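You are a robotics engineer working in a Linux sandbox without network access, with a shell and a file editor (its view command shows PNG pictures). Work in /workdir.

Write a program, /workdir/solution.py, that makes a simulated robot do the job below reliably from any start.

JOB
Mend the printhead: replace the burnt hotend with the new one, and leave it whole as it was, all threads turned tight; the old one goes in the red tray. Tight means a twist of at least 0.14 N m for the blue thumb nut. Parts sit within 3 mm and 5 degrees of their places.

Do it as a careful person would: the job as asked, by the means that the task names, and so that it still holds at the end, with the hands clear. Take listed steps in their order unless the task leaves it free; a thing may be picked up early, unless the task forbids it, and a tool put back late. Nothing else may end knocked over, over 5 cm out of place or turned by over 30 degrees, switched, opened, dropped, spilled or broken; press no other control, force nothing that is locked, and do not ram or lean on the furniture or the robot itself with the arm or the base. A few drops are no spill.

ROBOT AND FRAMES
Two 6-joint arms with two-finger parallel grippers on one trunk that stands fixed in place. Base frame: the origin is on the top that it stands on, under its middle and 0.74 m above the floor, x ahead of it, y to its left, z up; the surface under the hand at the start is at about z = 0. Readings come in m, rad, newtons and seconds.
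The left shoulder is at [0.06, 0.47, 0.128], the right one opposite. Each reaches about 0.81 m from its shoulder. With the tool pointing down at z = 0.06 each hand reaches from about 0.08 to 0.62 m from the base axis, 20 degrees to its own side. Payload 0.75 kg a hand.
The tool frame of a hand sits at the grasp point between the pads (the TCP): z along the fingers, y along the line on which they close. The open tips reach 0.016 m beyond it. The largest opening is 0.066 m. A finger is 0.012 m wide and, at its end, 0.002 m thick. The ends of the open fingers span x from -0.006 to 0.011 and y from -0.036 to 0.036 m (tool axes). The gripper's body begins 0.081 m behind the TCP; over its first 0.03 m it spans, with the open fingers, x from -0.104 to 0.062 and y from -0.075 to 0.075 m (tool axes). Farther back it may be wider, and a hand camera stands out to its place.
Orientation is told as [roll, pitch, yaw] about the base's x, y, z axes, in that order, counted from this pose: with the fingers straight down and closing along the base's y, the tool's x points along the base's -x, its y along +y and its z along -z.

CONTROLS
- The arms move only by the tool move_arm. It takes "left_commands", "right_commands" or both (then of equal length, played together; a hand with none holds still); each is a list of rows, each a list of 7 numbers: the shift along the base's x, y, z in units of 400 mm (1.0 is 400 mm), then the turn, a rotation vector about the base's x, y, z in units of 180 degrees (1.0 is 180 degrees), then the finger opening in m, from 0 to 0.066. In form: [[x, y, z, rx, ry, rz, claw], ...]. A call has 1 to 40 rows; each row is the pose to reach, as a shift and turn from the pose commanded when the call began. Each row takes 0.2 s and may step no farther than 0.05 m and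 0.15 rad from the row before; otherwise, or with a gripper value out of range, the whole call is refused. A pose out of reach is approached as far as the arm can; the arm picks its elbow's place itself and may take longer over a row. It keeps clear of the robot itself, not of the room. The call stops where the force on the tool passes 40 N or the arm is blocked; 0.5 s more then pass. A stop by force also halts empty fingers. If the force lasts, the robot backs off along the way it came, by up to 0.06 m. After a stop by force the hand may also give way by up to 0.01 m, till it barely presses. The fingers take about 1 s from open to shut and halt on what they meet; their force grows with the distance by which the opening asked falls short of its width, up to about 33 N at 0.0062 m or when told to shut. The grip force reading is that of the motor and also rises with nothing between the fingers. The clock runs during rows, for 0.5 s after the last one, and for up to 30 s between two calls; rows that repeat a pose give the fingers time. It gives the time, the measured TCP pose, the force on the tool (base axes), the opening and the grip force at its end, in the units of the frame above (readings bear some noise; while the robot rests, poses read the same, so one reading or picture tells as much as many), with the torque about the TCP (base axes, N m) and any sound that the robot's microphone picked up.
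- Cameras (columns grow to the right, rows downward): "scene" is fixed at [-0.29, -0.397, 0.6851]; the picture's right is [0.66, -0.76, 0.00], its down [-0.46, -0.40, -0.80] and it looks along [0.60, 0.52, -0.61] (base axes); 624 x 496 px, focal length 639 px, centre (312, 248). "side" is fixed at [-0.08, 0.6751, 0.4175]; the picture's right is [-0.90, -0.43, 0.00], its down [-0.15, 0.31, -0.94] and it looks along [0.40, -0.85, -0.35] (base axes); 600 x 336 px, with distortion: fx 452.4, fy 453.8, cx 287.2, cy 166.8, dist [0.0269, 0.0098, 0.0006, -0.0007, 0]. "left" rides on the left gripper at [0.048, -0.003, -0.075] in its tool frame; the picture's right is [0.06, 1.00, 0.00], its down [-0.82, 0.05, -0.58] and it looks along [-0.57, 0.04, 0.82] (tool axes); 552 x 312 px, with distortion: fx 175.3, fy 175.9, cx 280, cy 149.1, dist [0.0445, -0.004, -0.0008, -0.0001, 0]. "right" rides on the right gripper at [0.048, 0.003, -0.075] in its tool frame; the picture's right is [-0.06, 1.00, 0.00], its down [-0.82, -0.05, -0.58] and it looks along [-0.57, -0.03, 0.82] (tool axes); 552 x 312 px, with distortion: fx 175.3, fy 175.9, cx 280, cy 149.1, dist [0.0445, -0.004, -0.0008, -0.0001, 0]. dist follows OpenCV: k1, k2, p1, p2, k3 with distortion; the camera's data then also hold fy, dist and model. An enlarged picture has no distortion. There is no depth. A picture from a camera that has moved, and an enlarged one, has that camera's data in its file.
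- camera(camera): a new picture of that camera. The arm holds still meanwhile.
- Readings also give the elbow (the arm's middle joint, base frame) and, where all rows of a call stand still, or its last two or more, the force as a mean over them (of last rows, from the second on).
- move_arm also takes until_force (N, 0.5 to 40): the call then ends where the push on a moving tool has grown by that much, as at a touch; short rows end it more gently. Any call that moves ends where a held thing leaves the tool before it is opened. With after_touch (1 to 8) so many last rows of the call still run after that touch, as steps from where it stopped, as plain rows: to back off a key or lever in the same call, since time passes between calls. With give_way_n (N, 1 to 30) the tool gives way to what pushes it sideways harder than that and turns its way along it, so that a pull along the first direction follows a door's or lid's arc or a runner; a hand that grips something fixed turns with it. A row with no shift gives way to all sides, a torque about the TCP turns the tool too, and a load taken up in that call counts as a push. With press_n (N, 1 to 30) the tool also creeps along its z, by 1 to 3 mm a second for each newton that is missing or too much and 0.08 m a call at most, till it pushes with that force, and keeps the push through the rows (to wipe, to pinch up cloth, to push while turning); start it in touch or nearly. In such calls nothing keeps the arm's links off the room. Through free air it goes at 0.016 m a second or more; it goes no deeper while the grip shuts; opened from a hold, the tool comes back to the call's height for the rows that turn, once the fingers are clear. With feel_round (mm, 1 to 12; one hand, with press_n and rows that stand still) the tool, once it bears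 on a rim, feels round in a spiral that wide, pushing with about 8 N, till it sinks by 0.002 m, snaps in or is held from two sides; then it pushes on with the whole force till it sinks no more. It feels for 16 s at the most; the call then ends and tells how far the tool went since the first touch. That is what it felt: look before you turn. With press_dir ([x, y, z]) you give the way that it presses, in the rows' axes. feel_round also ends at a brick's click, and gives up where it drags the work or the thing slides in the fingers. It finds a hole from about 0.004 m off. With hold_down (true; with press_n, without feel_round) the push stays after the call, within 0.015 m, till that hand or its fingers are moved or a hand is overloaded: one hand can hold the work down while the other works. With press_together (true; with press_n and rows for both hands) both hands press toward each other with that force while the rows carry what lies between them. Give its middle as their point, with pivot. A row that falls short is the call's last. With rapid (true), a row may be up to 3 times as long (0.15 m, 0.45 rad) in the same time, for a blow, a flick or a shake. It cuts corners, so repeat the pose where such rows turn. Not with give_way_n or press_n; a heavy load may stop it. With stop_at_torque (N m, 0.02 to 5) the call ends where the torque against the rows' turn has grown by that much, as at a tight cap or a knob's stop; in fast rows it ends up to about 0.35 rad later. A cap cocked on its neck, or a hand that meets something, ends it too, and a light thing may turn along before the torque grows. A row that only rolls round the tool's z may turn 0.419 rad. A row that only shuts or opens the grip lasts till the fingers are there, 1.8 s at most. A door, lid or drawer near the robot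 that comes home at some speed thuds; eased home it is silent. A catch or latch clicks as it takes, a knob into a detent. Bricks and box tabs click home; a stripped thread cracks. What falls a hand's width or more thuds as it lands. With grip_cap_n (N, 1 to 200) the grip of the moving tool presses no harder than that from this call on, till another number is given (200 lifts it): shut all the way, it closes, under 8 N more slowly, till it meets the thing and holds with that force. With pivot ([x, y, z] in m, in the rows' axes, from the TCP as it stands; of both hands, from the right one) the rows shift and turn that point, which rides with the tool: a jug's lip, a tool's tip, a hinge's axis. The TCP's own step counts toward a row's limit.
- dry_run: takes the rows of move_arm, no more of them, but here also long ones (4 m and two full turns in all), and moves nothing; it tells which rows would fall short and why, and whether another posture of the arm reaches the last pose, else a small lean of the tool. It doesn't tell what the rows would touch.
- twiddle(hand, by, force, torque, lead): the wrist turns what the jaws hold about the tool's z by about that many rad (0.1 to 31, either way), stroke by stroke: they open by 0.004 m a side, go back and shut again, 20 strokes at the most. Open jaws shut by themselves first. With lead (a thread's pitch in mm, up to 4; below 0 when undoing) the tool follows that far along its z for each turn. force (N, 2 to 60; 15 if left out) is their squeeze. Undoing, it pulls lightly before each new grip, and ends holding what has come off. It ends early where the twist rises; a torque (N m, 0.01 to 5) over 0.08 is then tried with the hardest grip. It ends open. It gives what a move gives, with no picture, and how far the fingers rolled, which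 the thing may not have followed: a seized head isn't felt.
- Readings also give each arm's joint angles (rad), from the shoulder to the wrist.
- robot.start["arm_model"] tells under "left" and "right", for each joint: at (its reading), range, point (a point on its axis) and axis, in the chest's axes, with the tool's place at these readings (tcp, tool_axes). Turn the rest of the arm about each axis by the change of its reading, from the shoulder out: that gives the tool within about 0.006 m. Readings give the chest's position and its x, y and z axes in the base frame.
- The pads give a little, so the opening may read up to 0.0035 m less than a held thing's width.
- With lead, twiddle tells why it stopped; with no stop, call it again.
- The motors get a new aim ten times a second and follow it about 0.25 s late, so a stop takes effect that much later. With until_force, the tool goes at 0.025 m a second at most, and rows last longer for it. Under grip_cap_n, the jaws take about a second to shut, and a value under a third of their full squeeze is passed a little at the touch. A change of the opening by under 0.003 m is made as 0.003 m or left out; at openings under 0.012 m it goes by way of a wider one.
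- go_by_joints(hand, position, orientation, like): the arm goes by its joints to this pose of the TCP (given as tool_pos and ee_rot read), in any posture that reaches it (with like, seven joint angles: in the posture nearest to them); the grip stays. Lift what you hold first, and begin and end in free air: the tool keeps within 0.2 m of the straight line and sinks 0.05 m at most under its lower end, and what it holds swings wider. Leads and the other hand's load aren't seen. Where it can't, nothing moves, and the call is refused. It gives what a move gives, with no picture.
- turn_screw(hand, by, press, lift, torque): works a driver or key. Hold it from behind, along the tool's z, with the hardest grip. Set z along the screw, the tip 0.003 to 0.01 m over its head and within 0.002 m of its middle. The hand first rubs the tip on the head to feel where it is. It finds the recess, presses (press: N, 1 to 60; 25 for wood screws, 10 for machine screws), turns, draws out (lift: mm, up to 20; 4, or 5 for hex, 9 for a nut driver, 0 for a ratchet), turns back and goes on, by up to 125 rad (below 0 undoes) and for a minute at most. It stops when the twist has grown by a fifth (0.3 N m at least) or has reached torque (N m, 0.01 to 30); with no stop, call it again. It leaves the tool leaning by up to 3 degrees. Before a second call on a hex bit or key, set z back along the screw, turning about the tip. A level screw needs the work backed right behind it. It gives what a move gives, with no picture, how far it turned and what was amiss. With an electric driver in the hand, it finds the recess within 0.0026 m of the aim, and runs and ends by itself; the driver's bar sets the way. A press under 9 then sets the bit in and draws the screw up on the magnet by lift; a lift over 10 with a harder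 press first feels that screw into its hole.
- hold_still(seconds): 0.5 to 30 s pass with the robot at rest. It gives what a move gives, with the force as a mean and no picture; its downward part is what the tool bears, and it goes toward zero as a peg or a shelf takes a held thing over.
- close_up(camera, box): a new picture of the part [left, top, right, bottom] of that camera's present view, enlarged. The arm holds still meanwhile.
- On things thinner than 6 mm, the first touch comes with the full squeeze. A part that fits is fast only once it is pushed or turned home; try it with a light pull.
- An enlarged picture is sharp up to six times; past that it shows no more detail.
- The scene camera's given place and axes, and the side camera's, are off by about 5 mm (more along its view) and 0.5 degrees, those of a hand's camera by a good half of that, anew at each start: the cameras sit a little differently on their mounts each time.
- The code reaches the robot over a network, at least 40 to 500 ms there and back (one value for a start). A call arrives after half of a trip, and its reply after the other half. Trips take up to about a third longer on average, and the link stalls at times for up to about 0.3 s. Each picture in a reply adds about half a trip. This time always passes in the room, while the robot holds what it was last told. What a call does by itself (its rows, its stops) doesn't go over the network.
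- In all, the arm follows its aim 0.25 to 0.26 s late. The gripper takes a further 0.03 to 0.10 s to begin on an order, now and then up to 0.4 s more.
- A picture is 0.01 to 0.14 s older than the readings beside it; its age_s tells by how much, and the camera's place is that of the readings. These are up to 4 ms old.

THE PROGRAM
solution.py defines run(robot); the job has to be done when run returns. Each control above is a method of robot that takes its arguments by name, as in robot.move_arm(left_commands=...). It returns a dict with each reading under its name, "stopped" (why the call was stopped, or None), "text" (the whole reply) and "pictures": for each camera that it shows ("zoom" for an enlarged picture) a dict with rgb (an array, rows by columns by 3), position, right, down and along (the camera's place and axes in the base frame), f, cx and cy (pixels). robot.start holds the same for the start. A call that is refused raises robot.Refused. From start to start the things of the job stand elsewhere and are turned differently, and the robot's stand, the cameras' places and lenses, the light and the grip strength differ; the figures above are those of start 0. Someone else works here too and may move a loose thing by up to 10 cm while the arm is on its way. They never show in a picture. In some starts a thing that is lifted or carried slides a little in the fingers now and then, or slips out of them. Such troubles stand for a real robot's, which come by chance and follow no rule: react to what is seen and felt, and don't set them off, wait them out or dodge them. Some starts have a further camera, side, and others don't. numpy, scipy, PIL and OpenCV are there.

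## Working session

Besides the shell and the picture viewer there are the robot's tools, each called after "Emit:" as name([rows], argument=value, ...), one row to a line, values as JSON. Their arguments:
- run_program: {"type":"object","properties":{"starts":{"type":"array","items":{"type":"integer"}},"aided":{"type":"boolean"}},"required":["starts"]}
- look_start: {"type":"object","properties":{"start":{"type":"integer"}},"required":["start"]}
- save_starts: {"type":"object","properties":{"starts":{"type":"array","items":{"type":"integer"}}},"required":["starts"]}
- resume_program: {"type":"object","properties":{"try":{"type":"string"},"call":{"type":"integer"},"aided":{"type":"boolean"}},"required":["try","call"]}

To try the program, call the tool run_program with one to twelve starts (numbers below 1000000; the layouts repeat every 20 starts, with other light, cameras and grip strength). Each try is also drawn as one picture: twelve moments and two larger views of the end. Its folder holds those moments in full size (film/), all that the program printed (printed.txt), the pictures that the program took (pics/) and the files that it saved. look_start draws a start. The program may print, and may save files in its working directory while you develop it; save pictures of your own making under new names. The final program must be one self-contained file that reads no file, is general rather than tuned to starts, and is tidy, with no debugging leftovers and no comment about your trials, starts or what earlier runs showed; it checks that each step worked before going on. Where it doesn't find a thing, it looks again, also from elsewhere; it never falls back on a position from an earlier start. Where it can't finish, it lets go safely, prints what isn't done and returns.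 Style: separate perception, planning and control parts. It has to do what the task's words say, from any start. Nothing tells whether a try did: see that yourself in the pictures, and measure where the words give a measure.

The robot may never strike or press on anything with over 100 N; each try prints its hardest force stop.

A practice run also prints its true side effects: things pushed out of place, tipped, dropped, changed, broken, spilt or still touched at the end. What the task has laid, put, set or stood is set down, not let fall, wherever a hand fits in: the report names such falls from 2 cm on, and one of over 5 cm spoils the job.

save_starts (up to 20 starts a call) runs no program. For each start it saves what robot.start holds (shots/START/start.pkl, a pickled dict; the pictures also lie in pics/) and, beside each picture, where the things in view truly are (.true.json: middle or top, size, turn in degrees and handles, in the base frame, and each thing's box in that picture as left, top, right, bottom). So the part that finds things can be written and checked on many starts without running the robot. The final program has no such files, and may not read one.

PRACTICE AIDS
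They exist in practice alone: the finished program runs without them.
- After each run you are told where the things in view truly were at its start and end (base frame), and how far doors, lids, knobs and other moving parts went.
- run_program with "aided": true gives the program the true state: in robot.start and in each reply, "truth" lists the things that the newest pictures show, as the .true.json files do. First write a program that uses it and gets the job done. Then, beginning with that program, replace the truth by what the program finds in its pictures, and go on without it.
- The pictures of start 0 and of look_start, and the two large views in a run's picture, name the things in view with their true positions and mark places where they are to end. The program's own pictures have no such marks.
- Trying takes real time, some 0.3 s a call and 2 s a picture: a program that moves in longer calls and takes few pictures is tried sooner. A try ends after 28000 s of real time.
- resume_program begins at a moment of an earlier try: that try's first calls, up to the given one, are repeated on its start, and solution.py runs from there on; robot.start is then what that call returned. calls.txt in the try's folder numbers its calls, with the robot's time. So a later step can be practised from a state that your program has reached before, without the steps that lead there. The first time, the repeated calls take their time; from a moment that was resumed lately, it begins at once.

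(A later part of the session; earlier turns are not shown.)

View /workdir/view/a.png

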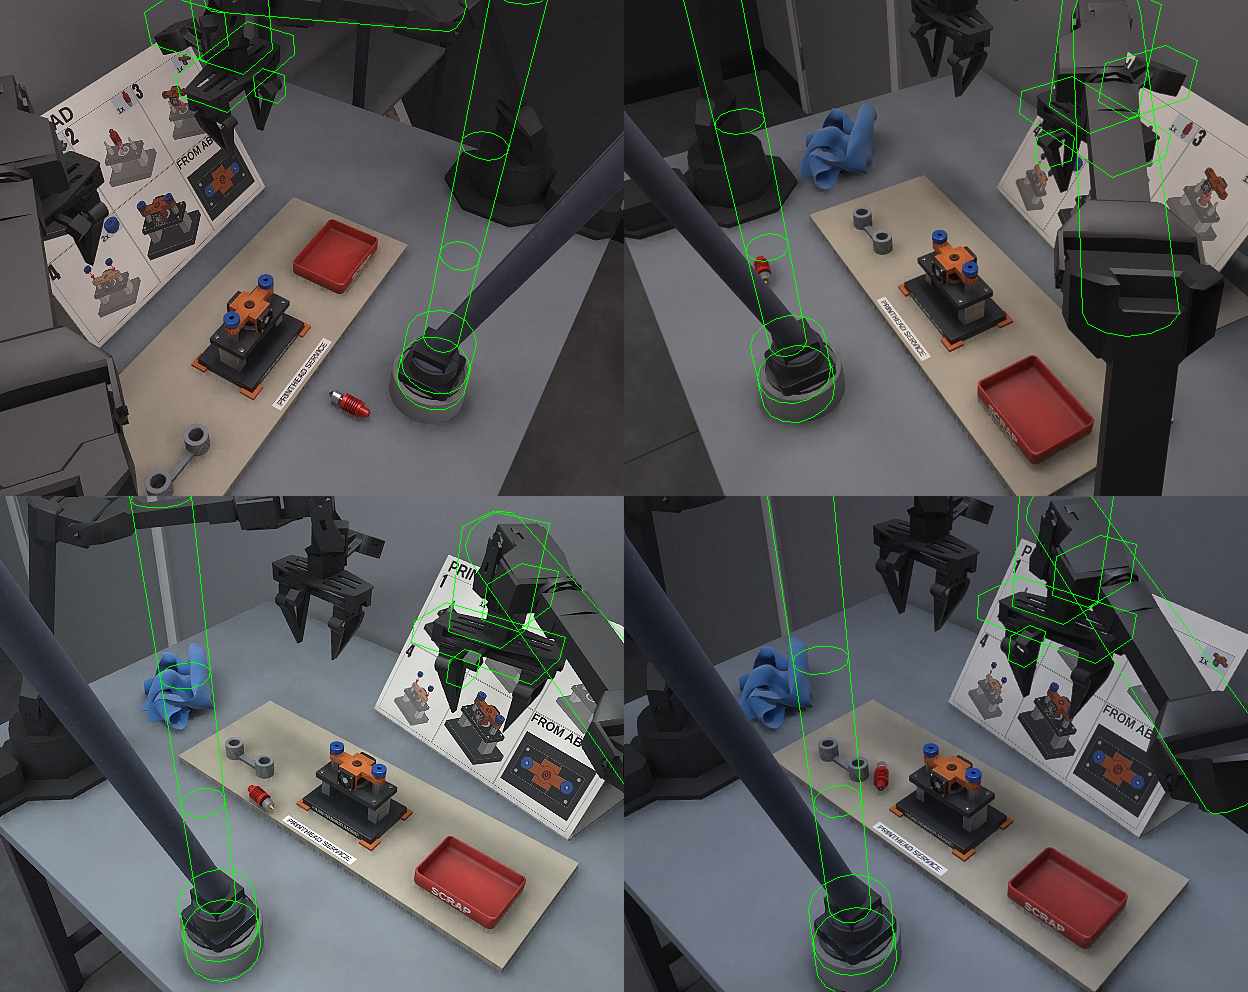

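```bash
cd /workdir; ls; wc -l src/*.py dev/*.py
```

```text
build.py
dev
mont.py
pics
runs
shots
solution.py
src
src_old1
start0
view
   140 src/10_geometry.py
   149 src/20_solids.py
    82 src/30_things.py
   273 src/40_fitting.py
    64 src/50_bench.py
   135 src/70_hand.py
    27 dev/an1.py
     8 dev/an2.py
    15 dev/an3.py
    11 dev/an4.py
    65 dev/ba.py
     6 dev/calls.py
    45 dev/h.py
   843 dev/job.py
    40 dev/kin.py
    18 dev/lib.py
    59 dev/model.py
     4 dev/show_r.py
    39 dev/simple.py
    17 dev/t1.py
    36 dev/t2.py
    11 dev/t3.py
    26 dev/t4.py
    28 dev/t5.py
    20 dev/t6.py
     8 dev/t7.py
    12 dev/t8.py
    42 dev/x.py
  2223 total
```

```bash
cd /workdir; cat src/00*.py src/10_geometry.py src/20_solids.py src/30_things.py
```

```text
import functools
import itertools
from collections import namedtuple

import cv2
import numpy as np
from scipy.spatial import ConvexHull
from scipy.spatial.transform import Rotation

MM = 0.001
DEG = np.pi / 180
X, Y, Z = np.eye(3)


# ======================================================================================
# Geometry: poses are 4 x 4 matrices, lengths are metres
# ======================================================================================

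def unit(v):
    return np.asarray(v, float) / np.linalg.norm(v)


def turn(vector):
    return Rotation.from_rotvec(np.array(vector, float)).as_matrix()


def turn_vector(rotation):
    return Rotation.from_matrix(np.array(rotation)).as_rotvec()


def angle_between(a, b):
    return float(np.arccos(np.clip(unit(a) @ unit(b), -1, 1)))


def swing(a, b):
    """The shortest rotation that takes direction a to direction b."""
    axis = np.cross(a, b)
    if np.linalg.norm(axis) < 1e-9:
        axis = np.cross(a, X if abs(unit(a)[0]) < 0.9 else Y)
    return turn(unit(axis) * angle_between(a, b))


def pose(position=(0, 0, 0), rotation=np.eye(3)):
    result = np.eye(4)
    result[:3, :3], result[:3, 3] = rotation, position
    return result


def inverse(frame):
    return pose(-frame[:3, :3].T @ frame[:3, 3], frame[:3, :3].T)


def carry(frame, points):
    return np.asarray(points, float) @ frame[:3, :3].T + frame[:3, 3]


def shifted(frame, shift):
    return pose(frame[:3, 3] + shift, frame[:3, :3])


def nudged(frame, step):
    """The frame shifted by step[:3] and turned about its origin by step[3:] (base axes)."""
    return pose(frame[:3, 3] + step[:3], turn(step[3:]) @ frame[:3, :3])


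def step_between(start, end):
    return np.r_[end[:3, 3] - start[:3, 3], turn_vector(end[:3, :3] @ start[:3, :3].T)]


def spun(frame, angle):
    """The frame turned about its own z."""
    return frame @ pose(rotation=turn(Z * angle))


def wrapped(angle):
    return (angle + np.pi) % (2 * np.pi) - np.pi


FINGERS_DOWN = np.diag([-1.0, 1.0, -1.0])


class Chain:
    """Kinematics of one arm, from the model that the robot gives."""

    MOVING = [0, 1, 3, 4, 5, 6]

    def __init__(self, start, side):
        model = start["arm_model"][side]
        chest = np.array(start["chest position"])
        self.rest = np.array(model["at"])[self.MOVING]
        self.limits = np.array(model["range"])[self.MOVING]
        self.points = np.array(model["point"])[self.MOVING] + chest
        self.axes = np.array([unit(model["axis"][i]) for i in self.MOVING])
        axes = Rotation.from_matrix(np.array(model["tool_axes"]).T).as_matrix()
        self.tool = pose(np.array(model["tcp"]) + chest, axes)
        self.span = np.linalg.norm(self.points[[2, 4]] - self.points[[1, 2]], axis=1).sum()

    def lay_out(self, joints):
        """The tool's pose, and each joint's place and axis."""
        turns = Rotation.from_rotvec(self.axes * (joints - self.rest)[:, None]).as_matrix()
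        link, points, axes = np.eye(4), [], []
        for rotation, point, axis in zip(turns, self.points, self.axes):
            points.append(carry(link, point))
            axes.append(link[:3, :3] @ axis)
            link = link @ pose(point - rotation @ point, rotation)
        return link @ self.tool, np.array(points), np.array(axes)

    def forward(self, joints):
        return self.lay_out(joints)[0]

    def jacobian(self, joints):
        tool, points, axes = self.lay_out(joints)
        return tool, np.vstack([np.cross(axes, tool[:3, 3] - points).T, axes.T])

    def posture(self, target):
        """The joint angles for a pose with the elbow up and the wrist bent down, or None."""
        wrist = carry(target @ inverse(self.tool), self.points[4])
        if np.linalg.norm(wrist - self.points[1]) > self.span:
            return None
        now, then = (point - self.points[0] for point in (self.points[4], wrist))
        seed = self.rest.copy()
        seed[0] += wrapped(np.arctan2(then[1], then[0]) - np.arctan2(now[1], now[0])) * self.axes[0, 2]
        joints = self.solve(target, seed)
        if joints is not None:
            if wrapped(joints[4]) < 0:
                joints[3:] = joints[3] + np.pi, -joints[4], joints[5] + np.pi
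            joints[3:] = wrapped(joints[3:])
        return joints

    def solve(self, target, seed):
        """The joint angles near seed that give the target pose, or None."""
        joints = np.array(seed, float)
        for _ in range(40):
            tool, jacobian = self.jacobian(joints)
            error = step_between(tool, target)
            if np.abs(error).max() < 1e-6:
                return joints
            step = np.linalg.solve(jacobian.T @ jacobian + 1e-6 * np.eye(6), jacobian.T @ error)
            joints += step / max(1.0, np.abs(step).max() / 0.4)
        return None


# ======================================================================================
# Shapes: every thing is a few convex solids, each of one paint
# ======================================================================================

PAINTS = {
    "nothing": (128, 128, 128), "robot": (28, 27, 27), "table": (115, 120, 130),
    "board": (160, 148, 125), "grey": (100, 100, 105), "black": (45, 45, 48),
    "steel": (135, 135, 138), "burnt": (58, 44, 35), "orange": (185, 95, 42),
    "blue": (35, 70, 150), "red": (160, 40, 38), "bore": (14, 20, 40), "brass": (170, 130, 45),
}
PAINT = {name: index for index, name in enumerate(PAINTS)}
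ROUGH = np.inf
FAR = 0.03


class Solid:
    """The convex hull of some corners, true to the real thing within error (both in mm)."""

    def __init__(self, corners, paint, error=0.15):
        self.corners = np.array(corners, float) * MM
        self.paint, self.error = PAINT[paint], error * MM
        hull = ConvexHull(self.corners)
        self.planes = hull.equations[np.unique(hull.equations.round(7), axis=0, return_index=True)[1]]
        self.middle = (self.corners.min(axis=0) + self.corners.max(axis=0)) / 2
        self.radius = np.linalg.norm(self.corners - self.middle, axis=1).max()
        face, corner = np.nonzero(hull.neighbors > np.arange(len(hull.neighbors))[:, None])
        normals = hull.equations[np.c_[face, hull.neighbors[face, corner]], :3]
        ends = np.c_[hull.simplices[face, (corner + 1) % 3], hull.simplices[face, (corner + 2) % 3]]
        flatness = (normals[:, 0] * normals[:, 1]).sum(axis=1)
        self.edges, self.edge_normals = ends[flatness < 0.99999], normals[flatness < 0.99999]

    def skin(self):
        """Points along the edges, the closer together the smaller the solid is."""
        spacing = max(2 * MM, self.radius / 10)
        points = np.concatenate([np.linspace(a, b, int(np.linalg.norm(b - a) / spacing) + 2)
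                                 for a, b in self.corners[self.edges]])
        return points[np.unique((points / spacing).round(), axis=0, return_index=True)[1]]

    def entry(self, origin, rays):
        """How far each unit ray goes before it enters the solid (inf where it misses)."""
        result = np.full(len(rays), np.inf)
        offset = self.middle - origin
        near = np.flatnonzero(offset @ offset - (rays @ offset) ** 2 < self.radius ** 2)
        slope = rays[near] @ self.planes[:, :3].T
        reach = -(self.planes[:, :3] @ origin + self.planes[:, 3]) / (slope + 1e-15)
        enter = np.where(slope < 0, reach, -np.inf).max(axis=1)
        leave = np.where(slope < 0, np.inf, reach).min(axis=1)
        hit = (enter < leave) & (enter > 0)
        result[near[hit]] = enter[hit]
        return result

    def distance(self, points):
        """A lower bound on how near the points come, below zero inside and FAR at most."""
        near = points[((points - self.middle) ** 2).sum(axis=1) < (self.radius + FAR) ** 2]
        return (near @ self.planes[:, :3].T + self.planes[:, 3]).max(axis=1).min(initial=FAR)


def block(xs, ys, zs, paint, bevel=0.0, **error):
    corners = np.array(list(itertools.product(xs, ys, zs)), float)
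    if bevel:
        inward = np.sign(corners.mean(axis=0) - corners) * bevel
        corners = np.concatenate([corners + inward * (1 - axis) for axis in (X, Y, Z)])
    return Solid(corners, paint, **error)


def drum(profile, paint, at=(0, 0), sides=36, **error):
    """A solid of revolution about z from (radius, height) pairs."""
    angles = np.arange(sides) * 2 * np.pi / sides
    return Solid([(at[0] + radius * np.cos(a), at[1] + radius * np.sin(a), height)
                  for radius, height in profile for a in angles], paint, **error)


def rod(radius, zs, paint, at=(0, 0), sides=36, **error):
    return drum([(radius, z) for z in zs], paint, at, sides, **error)


def slab(half_x, half_y, corner, zs, paint):
    """A block with rounded upright edges."""
    angles = (np.arange(20) + 0.5) * np.pi / 10
    reach = corner / np.cos(np.pi / 20)
    return Solid([(np.sign(np.cos(a)) * (half_x - corner) + reach * np.cos(a),
                   np.sign(np.sin(a)) * (half_y - corner) + reach * np.sin(a), z)
                  for a in angles for z in zs], paint)


class Body:
    """A shape at its believed pose.

    slack is how far that belief may be off (three shifts, three turns, base axes); a body
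    without slack is taken as known.
    """

    def __init__(self, name, solids, frame, slack=None):
        self.name, self.solids, self.pose, self.slack = name, solids, np.array(frame), slack
        self.radius = max(np.linalg.norm(solid.middle) + solid.radius for solid in solids)

    def at(self, frame):
        return Body(self.name, self.solids, frame, self.slack)

    @property
    def position(self):
        return self.pose[:3, 3].copy()

    @property
    def axis(self):
        return self.pose[:3, 2].copy()

    def skin(self):
        return np.concatenate([solid.skin for solid in self.solids])

    def entry(self, origin, rays):
        """Range and paint of what each ray meets first on this body."""
        local_origin, local_rays = carry(inverse(self.pose), origin), rays @ self.pose[:3, :3]
        ranges = np.array([solid.entry(local_origin, local_rays) for solid in self.solids])
        first = ranges.argmin(axis=0)
        return ranges.min(axis=0), np.array([solid.paint for solid in self.solids])[first]

    def distance(self, points):
        local = carry(inverse(self.pose), points)
        local = local[(local ** 2).sum(axis=1) < (self.radius + FAR) ** 2]
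        return min(solid.distance(local) for solid in self.solids) if len(local) else FAR


def gap(bodies, others):
    """How near two sets of bodies come to each other, FAR at most."""
    pairs = [(a, b) for a in bodies for b in others
             if np.linalg.norm(a.position - b.position) < a.radius + b.radius + FAR]
    return min((b.distance(carry(a.pose, a.skin)) for pair in pairs for a, b in (pair, pair[::-1])), default=FAR)


def slack(shift_mm, turn_deg, rise_mm=None, tilt_deg=None):
    """Uncertainty of a pose; height and tilt may be known better or worse than the rest."""
    rise_mm = shift_mm if rise_mm is None else rise_mm
    tilt_deg = turn_deg if tilt_deg is None else tilt_deg
    return np.r_[np.array([shift_mm, shift_mm, rise_mm]) * MM,
                 np.array([tilt_deg, tilt_deg, turn_deg]) * DEG]


def cast(bodies, origin, rays):
    """Range, paint and body number of what each ray meets first."""
    ranges, paints = map(np.array, zip(*(body.entry(origin, rays) for body in bodies)))
    owner = ranges.argmin(axis=0)
    nearest = ranges.min(axis=0)
    paint = np.where(np.isinf(nearest), PAINT["nothing"], paints[owner, np.arange(len(rays))])
    return nearest, paint, np.where(np.isinf(nearest), -1, owner)


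# ======================================================================================
# The things of the job, in mm. The stand's frame is on the board under its middle, with y
# along its length; the board uses the same frame. Loose parts have theirs in their middle.
# ======================================================================================

BOARD_THICKNESS = 12 * MM
BOARD_X, BOARD_Y = (-95, 125), (-300, 300)
STUD_SPAN = 38
STUD_TOP = 97 * MM
PLATE_TOP = 60 * MM
BOTH = (-1, 1)

TABLE = [block((-500, 700), (-900, 900), (-40, -12), "table", error=ROUGH)]
BOARD = [block(BOARD_X, BOARD_Y, (-12, 0), "board", bevel=1.5),
         block((-34, -26), (160, 230), (0, 4), "grey", error=ROUGH),
         *(rod(15, (0, 25.7), "grey", (-30, y)) for y in (160, 230)),
         *(block((sx * x, sx * 51.5), (sy * y, sy * 71.5), (0, 4.5), "orange")
           for sx in BOTH for sy in BOTH for x, y in ((45.5, 49.5), (29.5, 65.5)))]
STAND = [block((-45, 45), (-65, 65), (0, 14), "black", bevel=1.0),
         block((-27, 27), (-55, 55), (50, 60), "black", bevel=0.5),
         rod(18.5, (60, 60.2), "steel"),
         *(block((-16, 16), (s * 36, s * 52), (14, 50), "steel") for s in BOTH),
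         *(rod(7, (60, 80), "steel", (0, s * STUD_SPAN), 6) for s in BOTH),
         *(rod(2.5, (80, 97), "steel", (0, s * STUD_SPAN), 12) for s in BOTH),
         *(rod(2.7, (60, 61.7), "steel", (sx * 20, sy * 48), 16) for sx in BOTH for sy in BOTH)]
TRAY = [slab(45, 60, 8.3, (0, 23), "red")]

COVER_TOP, COVER_FOOT, COVER_WIDTH = 14.5 * MM, -14.5 * MM, 54 * MM
COVER = [block((-9, 9), (-STUD_SPAN, STUD_SPAN), (4.5, 14.3), "orange"),
         block((-21, 21), (-16, 16), (4.5, 14.3), "orange"),
         *(rod(10, (4.5, 14.3), "orange", (0, s * STUD_SPAN)) for s in BOTH),
         *(block((s * 19, s * 21), (-16, 16), (-14.5, 14.3), "orange") for s in BOTH),
         *(block((s * 21, s * 27), (-14, 14), (-14, 13.9), "black") for s in BOTH)]

NUT_TOP, NUT_FOOT, NUT_WIDTH = 6.5 * MM, -6.5 * MM, 20 * MM
NUT = [drum([(9.95, -2.5), (10.25, -1.5), (10.25, 4.9), (9.95, 5.9), (9.4, 6.5)], "blue", error=0.3),
       rod(6.5, (-6.5, -2.5), "blue"),
       *(rod(3, (s * 6.5, s * 6.55), "bore", sides=20, error=0.25) for s in BOTH)]

HOTEND_TOP, HOTEND_TIP, HOTEND_WIDTH = 30.5 * MM, -30.5 * MM, 22 * MM


def hotend_shape(paint, block_paint):
    return [drum([(0.5, -30.5), (3.3, -27.5), (3.3, -24.5)], "brass", sides=12, error=ROUGH),
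            rod(7.9, (-24.5, -13), block_paint),
            rod(2, (-13, -8), "steel", sides=12, error=ROUGH),
            rod(10.9, (-8, 17.5), paint),
            drum([(5.9, 17.5), (5.9, 28.4), (4.6, 29.5)], paint),
            rod(3, (29.5, 30.5), "black", sides=12, error=ROUGH)]


NEW_HOTEND, BURNT_HOTEND = hotend_shape("red", "steel"), hotend_shape("burnt", "burnt")

# Where the parts belong, in the stand's frame.
HOTEND_SEAT = pose((0, 0, 62.5 * MM))
COVER_SEAT = pose((0, 0, 75.5 * MM))
NUT_SEATS = {s: pose((0, s * STUD_SPAN * MM, 96.5 * MM)) for s in BOTH}

FINGERTIP = 16 * MM
FULL_OPENING = 0.066


@functools.lru_cache(maxsize=64)
def finger_shape(opening):
    """Both fingers in the tool frame: the tapering ends exactly, the rest as an envelope."""
    half = opening / 2 / MM
    tip, middle = ((-1.5, 8.55), (-0.1, 1.55), 16), ((-18.2, 17.35), (4.55, 22.6), -30)
    knuckle, root = ((-28, 27), (4.5, 26), -48), ((-28, 27), (4.5, 28), -82)
    return [Solid([(x, s * (half + y), z) for xs, ys, z in sections for x in xs for y in ys], "robot", error)
            for s in BOTH for sections, error in (((tip, middle), 0.15), ((middle, knuckle, root), ROUGH))]


GRIPPER = [block((-36, 36), (-75, 75), (-108, -81), "robot", error=ROUGH),
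           block((-32, 32), (-32, 32), (-225, -108), "robot", error=ROUGH),
           block((30, 63), (-10, 10), (-92, -64), "robot", error=ROUGH),
           block((-118, -30), (-23, 23), (-146, -102), "robot", error=ROUGH)]
FOREARM = [rod(32, (-20, 320), "robot", sides=12, error=ROUGH)]
TRUNK = [rod(46, (0, 36), "grey", sides=16, error=ROUGH),
         rod(44, (36, 95), "robot", sides=16, error=ROUGH),
         *(rod(22, (z, z + 150), "robot", sides=12, error=ROUGH) for z in range(95, 900, 150))]cat: 'src/00*.py': No such file or directory
```

```bash
cd /workdir; cat src/40_fitting.py src/50_bench.py
```

```text
# ======================================================================================
# Perception, part 1: pictures, and fitting shapes to the edges in them
# ======================================================================================

def tones(rgb):
    """Two colour ratios and the brightness, as logarithms: their steps ignore the light."""
    level = np.log(np.asarray(rgb, np.float32) + 12)
    return np.stack([level[..., 0] - level[..., 1], level[..., 2] - level[..., 1],
                     0.5 * level.mean(axis=-1)], axis=-1)


PAINT_TONES = tones(list(PAINTS.values()))


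class Picture:
    """A picture without lens distortion, and the place that was read for its camera."""

    def __init__(self, data):
        self.focal = np.array([data["f"], data.get("fy", data["f"])], float)
        self.centre = np.array([data["cx"], data["cy"]], float) - 0.5
        self.rgb = np.ascontiguousarray(data["rgb"])
        if "dist" in data:
            matrix = np.r_[np.c_[np.diag(self.focal), self.centre], [[0, 0, 1]]]
            maps = cv2.initUndistortRectifyMap(matrix, np.array(data["dist"], float), None, matrix,
                                               self.rgb.shape[1::-1], cv2.CV_32FC1)
            self.rgb = cv2.remap(self.rgb, *maps, cv2.INTER_LINEAR, borderMode=cv2.BORDER_REPLICATE)
        self.size = np.array(self.rgb.shape[1::-1])
        axes = np.array([data["right"], data["down"], data["along"]]).T
        self.read_pose = pose(data["position"], Rotation.from_matrix(axes).as_matrix())
        self.smooth = cv2.GaussianBlur(self.rgb.astype(np.float32), (0, 0), 0.7)

    def project(self, camera, points):
        local = carry(inverse(camera), points)
        depth = np.maximum(local[..., 2:], 1e-4)
        return local[..., :2] / depth * self.focal + self.centre, depth[..., 0]

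    def rays(self, camera, pixels):
        flat = (np.asarray(pixels, float) - self.centre) / self.focal
        local = np.concatenate([flat, np.ones_like(flat[..., :1])], axis=-1)
        return local / np.linalg.norm(local, axis=-1, keepdims=True) @ camera[:3, :3].T

    def shows(self, pixels, margin=0.0):
        return np.all((pixels >= margin) & (pixels <= self.size - 1 - margin), axis=-1)

    def sample(self, pixels):
        pixels = pixels.astype(np.float32)
        return cv2.remap(self.smooth, pixels[..., 0], pixels[..., 1], cv2.INTER_LINEAR,
                         borderMode=cv2.BORDER_REPLICATE)


class View:
    """Pictures from one place of a camera, and how far off the belief in that place may be."""

    def __init__(self, name, pictures, camera, slack, blinds=()):
        self.name, self.pictures, self.slack = name, pictures, slack
        self.pose, self.blinds = np.array(camera), list(blinds)

    @property
    def position(self):
        return self.pose[:3, 3].copy()


class Outline:
    """Points on the bodies' visible edges in one picture, and where the picture has them."""

    SPACING = 6.0
    CHOICES = 3

    def __init__(self, view, picture, bodies, others):
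        self.view, self.picture, self.bodies = view, picture, bodies
        found = [self._along_edges(body, number, solid) for number, body in enumerate(bodies)
                 for solid in body.solids if solid.error < ROUGH]
        self.local, self.owner, self.paint, self.error, self.pixels, self.normals = map(np.concatenate, zip(*found))
        self._keep_visible([*bodies, *others, *view.blinds])

    def __len__(self):
        return len(self.owner)

    def _along_edges(self, body, number, solid):
        camera = self.view.pose
        eye = carry(inverse(body.pose), self.view.position)
        ends = solid.corners[solid.edges]
        facing = np.einsum("efk,ek->ef", solid.edge_normals, eye - ends[:, 0]) > 0
        ends = ends[facing[:, 0] != facing[:, 1]]
        _, depth = self.picture.project(camera, carry(body.pose, ends))
        lengths = np.linalg.norm(ends[:, 1] - ends[:, 0], axis=1)
        counts = np.minimum(lengths * self.picture.focal[0] / np.maximum(depth.mean(axis=1), 0.05)
                            / self.SPACING, 300)
        total = np.r_[0, np.cumsum(counts)]
        marks = np.arange(0.5, total[-1])
        edge = np.searchsorted(total, marks) - 1
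        span = ends[edge, 1] - ends[edge, 0]
        local = ends[edge, 0] + span * ((marks - total[edge]) / counts[edge])[:, None]
        pixels, depth = self.picture.project(camera, carry(body.pose, local))
        ahead, _ = self.picture.project(camera, carry(body.pose, local + 1e-3 * span))
        normals = (ahead - pixels)[:, ::-1] * [1, -1]
        normals /= np.linalg.norm(normals, axis=1, keepdims=True) + 1e-12
        keep = self.picture.shows(pixels, 4) & (depth > 0.02)
        labels = (np.full(keep.sum(), value) for value in (number, solid.paint, solid.error))
        return local[keep], *labels, pixels[keep], normals[keep]

    def _keep_visible(self, scene):
        """Keeps the points that nothing hides and that part two paints of some contrast."""
        eye = self.view.position
        offsets = np.array([0, -0.5, 0.5, -2.0, 2.0])[:, None, None] * self.normals
        rays = self.picture.rays(self.view.pose, (self.pixels + offsets).reshape(-1, 2))
        ranges, paints, _ = (values.reshape(5, -1) for values in cast(scene, eye, rays))
        self.ranges = np.linalg.norm(self.points() - eye, axis=1)
        self.sides = paints[1:3].T
        contrast = np.linalg.norm(PAINT_TONES[paints[2]] - PAINT_TONES[paints[1]], axis=1)
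        by_robot = (paints == PAINT["robot"]).any(axis=0) & (self.paint != PAINT["robot"])
        keep = ((ranges[0] > self.ranges - 0.3 * MM) & (contrast > 0.2) & ~by_robot
                & (paints[1] == paints[3]) & (paints[2] == paints[4])
                & (paints[1:3] == self.paint).any(axis=0) & (paints != PAINT["nothing"]).all(axis=0))
        for name in ("local", "owner", "paint", "error", "pixels", "normals", "sides", "ranges"):
            setattr(self, name, getattr(self, name)[keep])

    def points(self):
        frames = np.array([body.pose for body in self.bodies])[self.owner]
        return np.einsum("nij,nj->ni", frames[:, :3, :3], self.local) + frames[:, :3, 3]

    def belongs_to(self, bodies):
        return np.array([body in bodies for body in self.bodies])[self.owner]

    def _rate(self, before, after):
        """From -1 to 1: how well the tones on both sides of each point fit its two paints."""
        wanted = PAINT_TONES[self.sides][:, None]
        change = wanted[:, :, 1] - wanted[:, :, 0]
        size = np.linalg.norm(change, axis=-1)
        along = ((after - before) * change).sum(axis=-1) / size
        across = np.sqrt(np.maximum(((after - before) ** 2).sum(axis=-1) - along ** 2, 0))
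        off_colour = sum(np.maximum(np.linalg.norm((side - wanted[:, :, k])[..., :2], axis=-1) - 0.25
                                    - 0.4 * np.linalg.norm(wanted[:, :, k, :2], axis=-1), 0)
                         for k, side in enumerate((before, after)))
        return np.tanh(1.5 * (along - 0.5 * across) / size - 2 * off_colour)

    def rate_turns(self, turns):
        """How well the outline fits if the camera is in truth turned by each of the turns."""
        camera = self.view.pose
        local = np.einsum("ni,kij->nkj", self.picture.rays(camera, self.pixels), turns @ camera[:3, :3])
        pixels = local[..., :2] / local[..., 2:] * self.picture.focal + self.picture.centre
        before, after = (tones(self.picture.sample(pixels + k * self.normals[:, None])) for k in (-2.5, 2.5))
        return (np.maximum(self._rate(before, after), 0) * self.picture.shows(pixels, 3)).sum(axis=0)

    def scan(self, reach):
        """Rates each offset across each edge by how well its colours fit the two paints."""
        self.offsets = np.arange(-reach, reach + 1)
        steps = np.arange(-reach - 2, reach + 3)[None, :, None]
        line = self.pixels[:, None] + steps * self.normals[:, None]
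        tangent = self.normals[:, None, ::-1] * [1, -1]
        colours = sum(self.picture.sample(line + k * tangent) for k in (-1.2, 0, 1.2)) / 3
        seen = tones(colours)
        before, after = (seen[:, :-4] + seen[:, 1:-3]) / 2, (seen[:, 3:-1] + seen[:, 4:]) / 2
        self.rating = self._rate(before, after)
        self.rating[~self.picture.shows(line[:, 2:-2], 1)] = 0
        self.slope = np.linalg.norm(colours[:, 3:-1] - colours[:, 1:-3], axis=-1)

    def pick_candidates(self):
        """The few best edges on each scan line, to a fraction of a pixel."""
        left, here, right = self.slope[:, :-2], self.slope[:, 1:-1], self.slope[:, 2:]
        peak = (here > left) & (here >= right) & (self.rating[:, 1:-1] > 0.3)
        merit = np.where(peak, self.rating[:, 1:-1], 0)
        exact = self.offsets[1:-1] + 0.5 * (right - left) / np.maximum(2 * here - left - right, 1e-6)
        best = np.argsort(-merit, axis=1)[:, :self.CHOICES]
        self.merit = np.take_along_axis(merit, best, axis=1)
        self.found = np.where(self.merit > 0, np.take_along_axis(exact, best, axis=1), 1e4)

    def noise(self):
        """The misfit in pixels that a good match has, from picture and shape together."""
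        return np.hypot(0.5, self.error * self.picture.focal[0] / self.ranges)

    def misfit(self, tolerance=0.0):
        """Each point's distance from its likeliest edge, and the weight that this deserves."""
        pixels, _ = self.picture.project(self.view.pose, self.points())
        gaps = self.found - ((pixels - self.pixels) * self.normals).sum(axis=1)[:, None]
        width = np.maximum(tolerance, 1.5 * self.noise())[:, None]
        trust = self.merit / (1 + (gaps / width) ** 2) ** 2
        rows, choice = np.arange(len(gaps)), trust.argmax(axis=1)
        return gaps[rows, choice], trust[rows, choice]

    def effect(self, pivot):
        """How fast each point crosses its edge in the picture as it shifts, or turns about pivot."""
        points = self.points()
        local = carry(inverse(self.view.pose), points)
        flat = self.normals * self.picture.focal / local[:, 2:]
        depthwise = -(flat * local[:, :2]).sum(axis=1) / local[:, 2]
        gradient = np.c_[flat, depthwise] @ self.view.pose[:3, :3].T
        return np.c_[gradient, np.cross(points - pivot, gradient)]


class Fit:
    """Moves the cameras and bodies that have slack until the edges lie on the pictures'.

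    The others only hide things and give them a background; riders move with the first camera.
    """

    REDUNDANCY = 6.0

    def __init__(self, views, bodies, others=(), riders=()):
        self.views, self.bodies, self.others, self.riders = views, list(bodies), others, riders
        self.travel, self.spread, self.outlines = {}, {}, []

    def run(self, reaches):
        """reaches: how far from the expected edges to search in each round, in metres."""
        for reach in reaches:
            self._trace(reach)
            for share in (0.6, 0.4, 0.25, 0.15, 0.1):
                self._improve(share)
        return self

    def search(self, spread):
        """Turns the first camera to where its first picture fits best, for a start far off."""
        view = self.views[0]
        standing = [body for body in self.bodies if body not in self.riders]
        outline = Outline(view, view.pictures[0], standing, [*self.others, *self.riders])
        if len(outline):
            grid = list(itertools.product(np.linspace(-spread, spread, 15), repeat=3))
            turns = Rotation.from_rotvec(grid).as_matrix()
            ratings = np.concatenate([outline.rate_turns(part) for part in np.array_split(turns, 8)])
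            self._move(view, np.r_[0, 0, 0, grid[ratings.argmax()]])
        return self

    def _trace(self, reach):
        self.outlines = list(filter(len, (Outline(view, picture, self.bodies, self.others)
                                          for view in self.views for picture in view.pictures)))
        for outline in self.outlines:
            pixels = reach * outline.picture.focal[0] / np.median(outline.ranges)
            outline.scan(int(np.clip(pixels, 3, 80)))
            outline.pick_candidates()

    def _improve(self, share):
        """One robust Gauss-Newton step."""
        free = [thing for thing in (*self.views, *self.bodies) if thing.slack is not None]
        limits = np.concatenate([thing.slack for thing in free])
        normal = np.diag(1 / np.maximum(limits, 1e-8) ** 2)
        pull = -normal @ np.concatenate([self.travel.setdefault(thing, np.zeros(6)) for thing in free])
        for outline in self.outlines:
            gaps, trust = outline.misfit(share * outline.offsets[-1])
            rows = np.zeros((len(gaps), len(limits)))
            for k, thing in enumerate(free):
                carried = self.riders if thing is self.views[0] else [thing]
                moved = outline.belongs_to(carried) * 1.0 - (thing is outline.view)
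                if moved.any():
                    rows[:, 6 * k:6 * k + 6] = outline.effect(thing.position) * moved[:, None]
            weight = trust / outline.noise() ** 2 / self.REDUNDANCY
            normal += rows.T @ (rows * weight[:, None])
            pull += rows.T @ (weight * gaps)
        covariance = np.linalg.inv(normal)
        self.spread = dict(zip(free, np.sqrt(np.diag(covariance)).reshape(-1, 6)))
        for thing, step in zip(free, (covariance @ pull).reshape(-1, 6)):
            self.travel[thing] += step
            self._move(thing, step)

    def _move(self, thing, step):
        motion = nudged(thing.pose, step) @ inverse(thing.pose)
        for moved in (thing, *(self.riders if thing is self.views[0] else ())):
            moved.pose = motion @ moved.pose

    def support(self, bodies, view=None):
        """How many of these bodies' edge points lie on a real edge, and how many there are."""
        good = total = 0
        for outline in self.outlines:
            if view in (None, outline.view):
                mine = outline.belongs_to(bodies)
                good += np.sum(mine & (np.abs(outline.misfit()[0]) < 2.5 * outline.noise()))
                total += mine.sum()
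        return int(good), int(total)

    def confirms(self, bodies, view=None, share=0.45, least=12):
        good, total = self.support(bodies, view)
        return good >= max(least, share * total)


# ======================================================================================
# Perception, part 2: what is believed about the bench, and looks that renew it
# ======================================================================================

class Bench:
    """The bodies in the room, starting from the printhead whole on its board."""

    def __init__(self, frame):
        self.table = Body("table", TABLE, frame)
        self.board = Body("board", BOARD, frame)
        self.stand = Body("printhead", STAND, frame, ON_STAND)
        self.cover = Body("fan cover", COVER, frame @ COVER_SEAT, ON_STAND)
        self.burnt = Body("burnt hotend", BURNT_HOTEND, frame @ HOTEND_SEAT, ON_STAND)
        self.nuts = [Body("thumb nut", NUT, frame @ NUT_SEATS[s], ON_STAND) for s in BOTH]
        self.tray = Body("tray", TRAY, frame, ON_BOARD)
        self.new = Body("new hotend", NEW_HOTEND, frame, ON_BOARD)
        self.bodies = [self.table, self.board, self.stand, self.cover, self.burnt, *self.nuts, self.tray, self.new]


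ON_STAND = slack(0.6, 0.6, 0, 0)
ON_BOARD = slack(3, 5, 0, 0)
IN_HAND = slack(1.5, 4)


class Eyes:
    def __init__(self, robot):
        self.robot = robot

    def shoot(self, camera):
        return Picture(self.robot.camera(camera=camera)["pictures"][camera])

    def enlarge(self, name, wide, camera, point, radius):
        """A close-up of the ball of that radius round the point."""
        middle, depth = wide.project(camera, point)
        height = np.clip(wide.focal[1] * radius / depth, wide.size[1] / 12, wide.size[1] / 2 - 1)
        half = height * wide.size / wide.size[1]
        middle = np.clip(middle, half, wide.size - half)
        box = [int(v) for v in np.r_[middle - half, middle + half]]
        return Picture(self.robot.close_up(camera=name, box=box)["pictures"]["zoom"])

    def calibrate(self, hand):
        """Finds where the camera sits on the hand, from its picture of the fingertips."""
        wide = self.shoot(hand.side)
        tips = self.enlarge(hand.side, wide, hand.mount, Z * FINGERTIP / 2, 0.026)
        fingers = Body("tips", finger_shape(hand.width), np.eye(4))
        ground = Body("ground", [block((-900, 900), (-900, 900), (100, 110), "board", rough=True)], np.eye(4))
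        fit = Fit([tips], hand.mount, slack(3, 0.3), [fingers, ground]).run([0.008, 0.004, 0.002, 0.001])
        hand.mount = fit.camera
        return fit.support(fingers)

    def look(self, hand, bench, spots):
        wide = self.shoot(hand.side)
        bodies = bench.bodies + [Body("fingers", finger_shape(hand.width), hand.tool, rides=True)]
        shift, tilt = hand.doubt()
        fit = Fit([wide], hand.tool @ hand.mount, slack(shift, tilt), bodies)
        if tilt > 1.5:
            fit.search(0.12).run([0.012])
        fit.run([0.006])
        fit.pictures += [self.enlarge(hand.side, wide, fit.camera, *spot) for spot in spots]
        fit.run([0.004, 0.002, 0.001])
        hand.correct(fit.camera @ inverse(hand.mount))
        return fit
```

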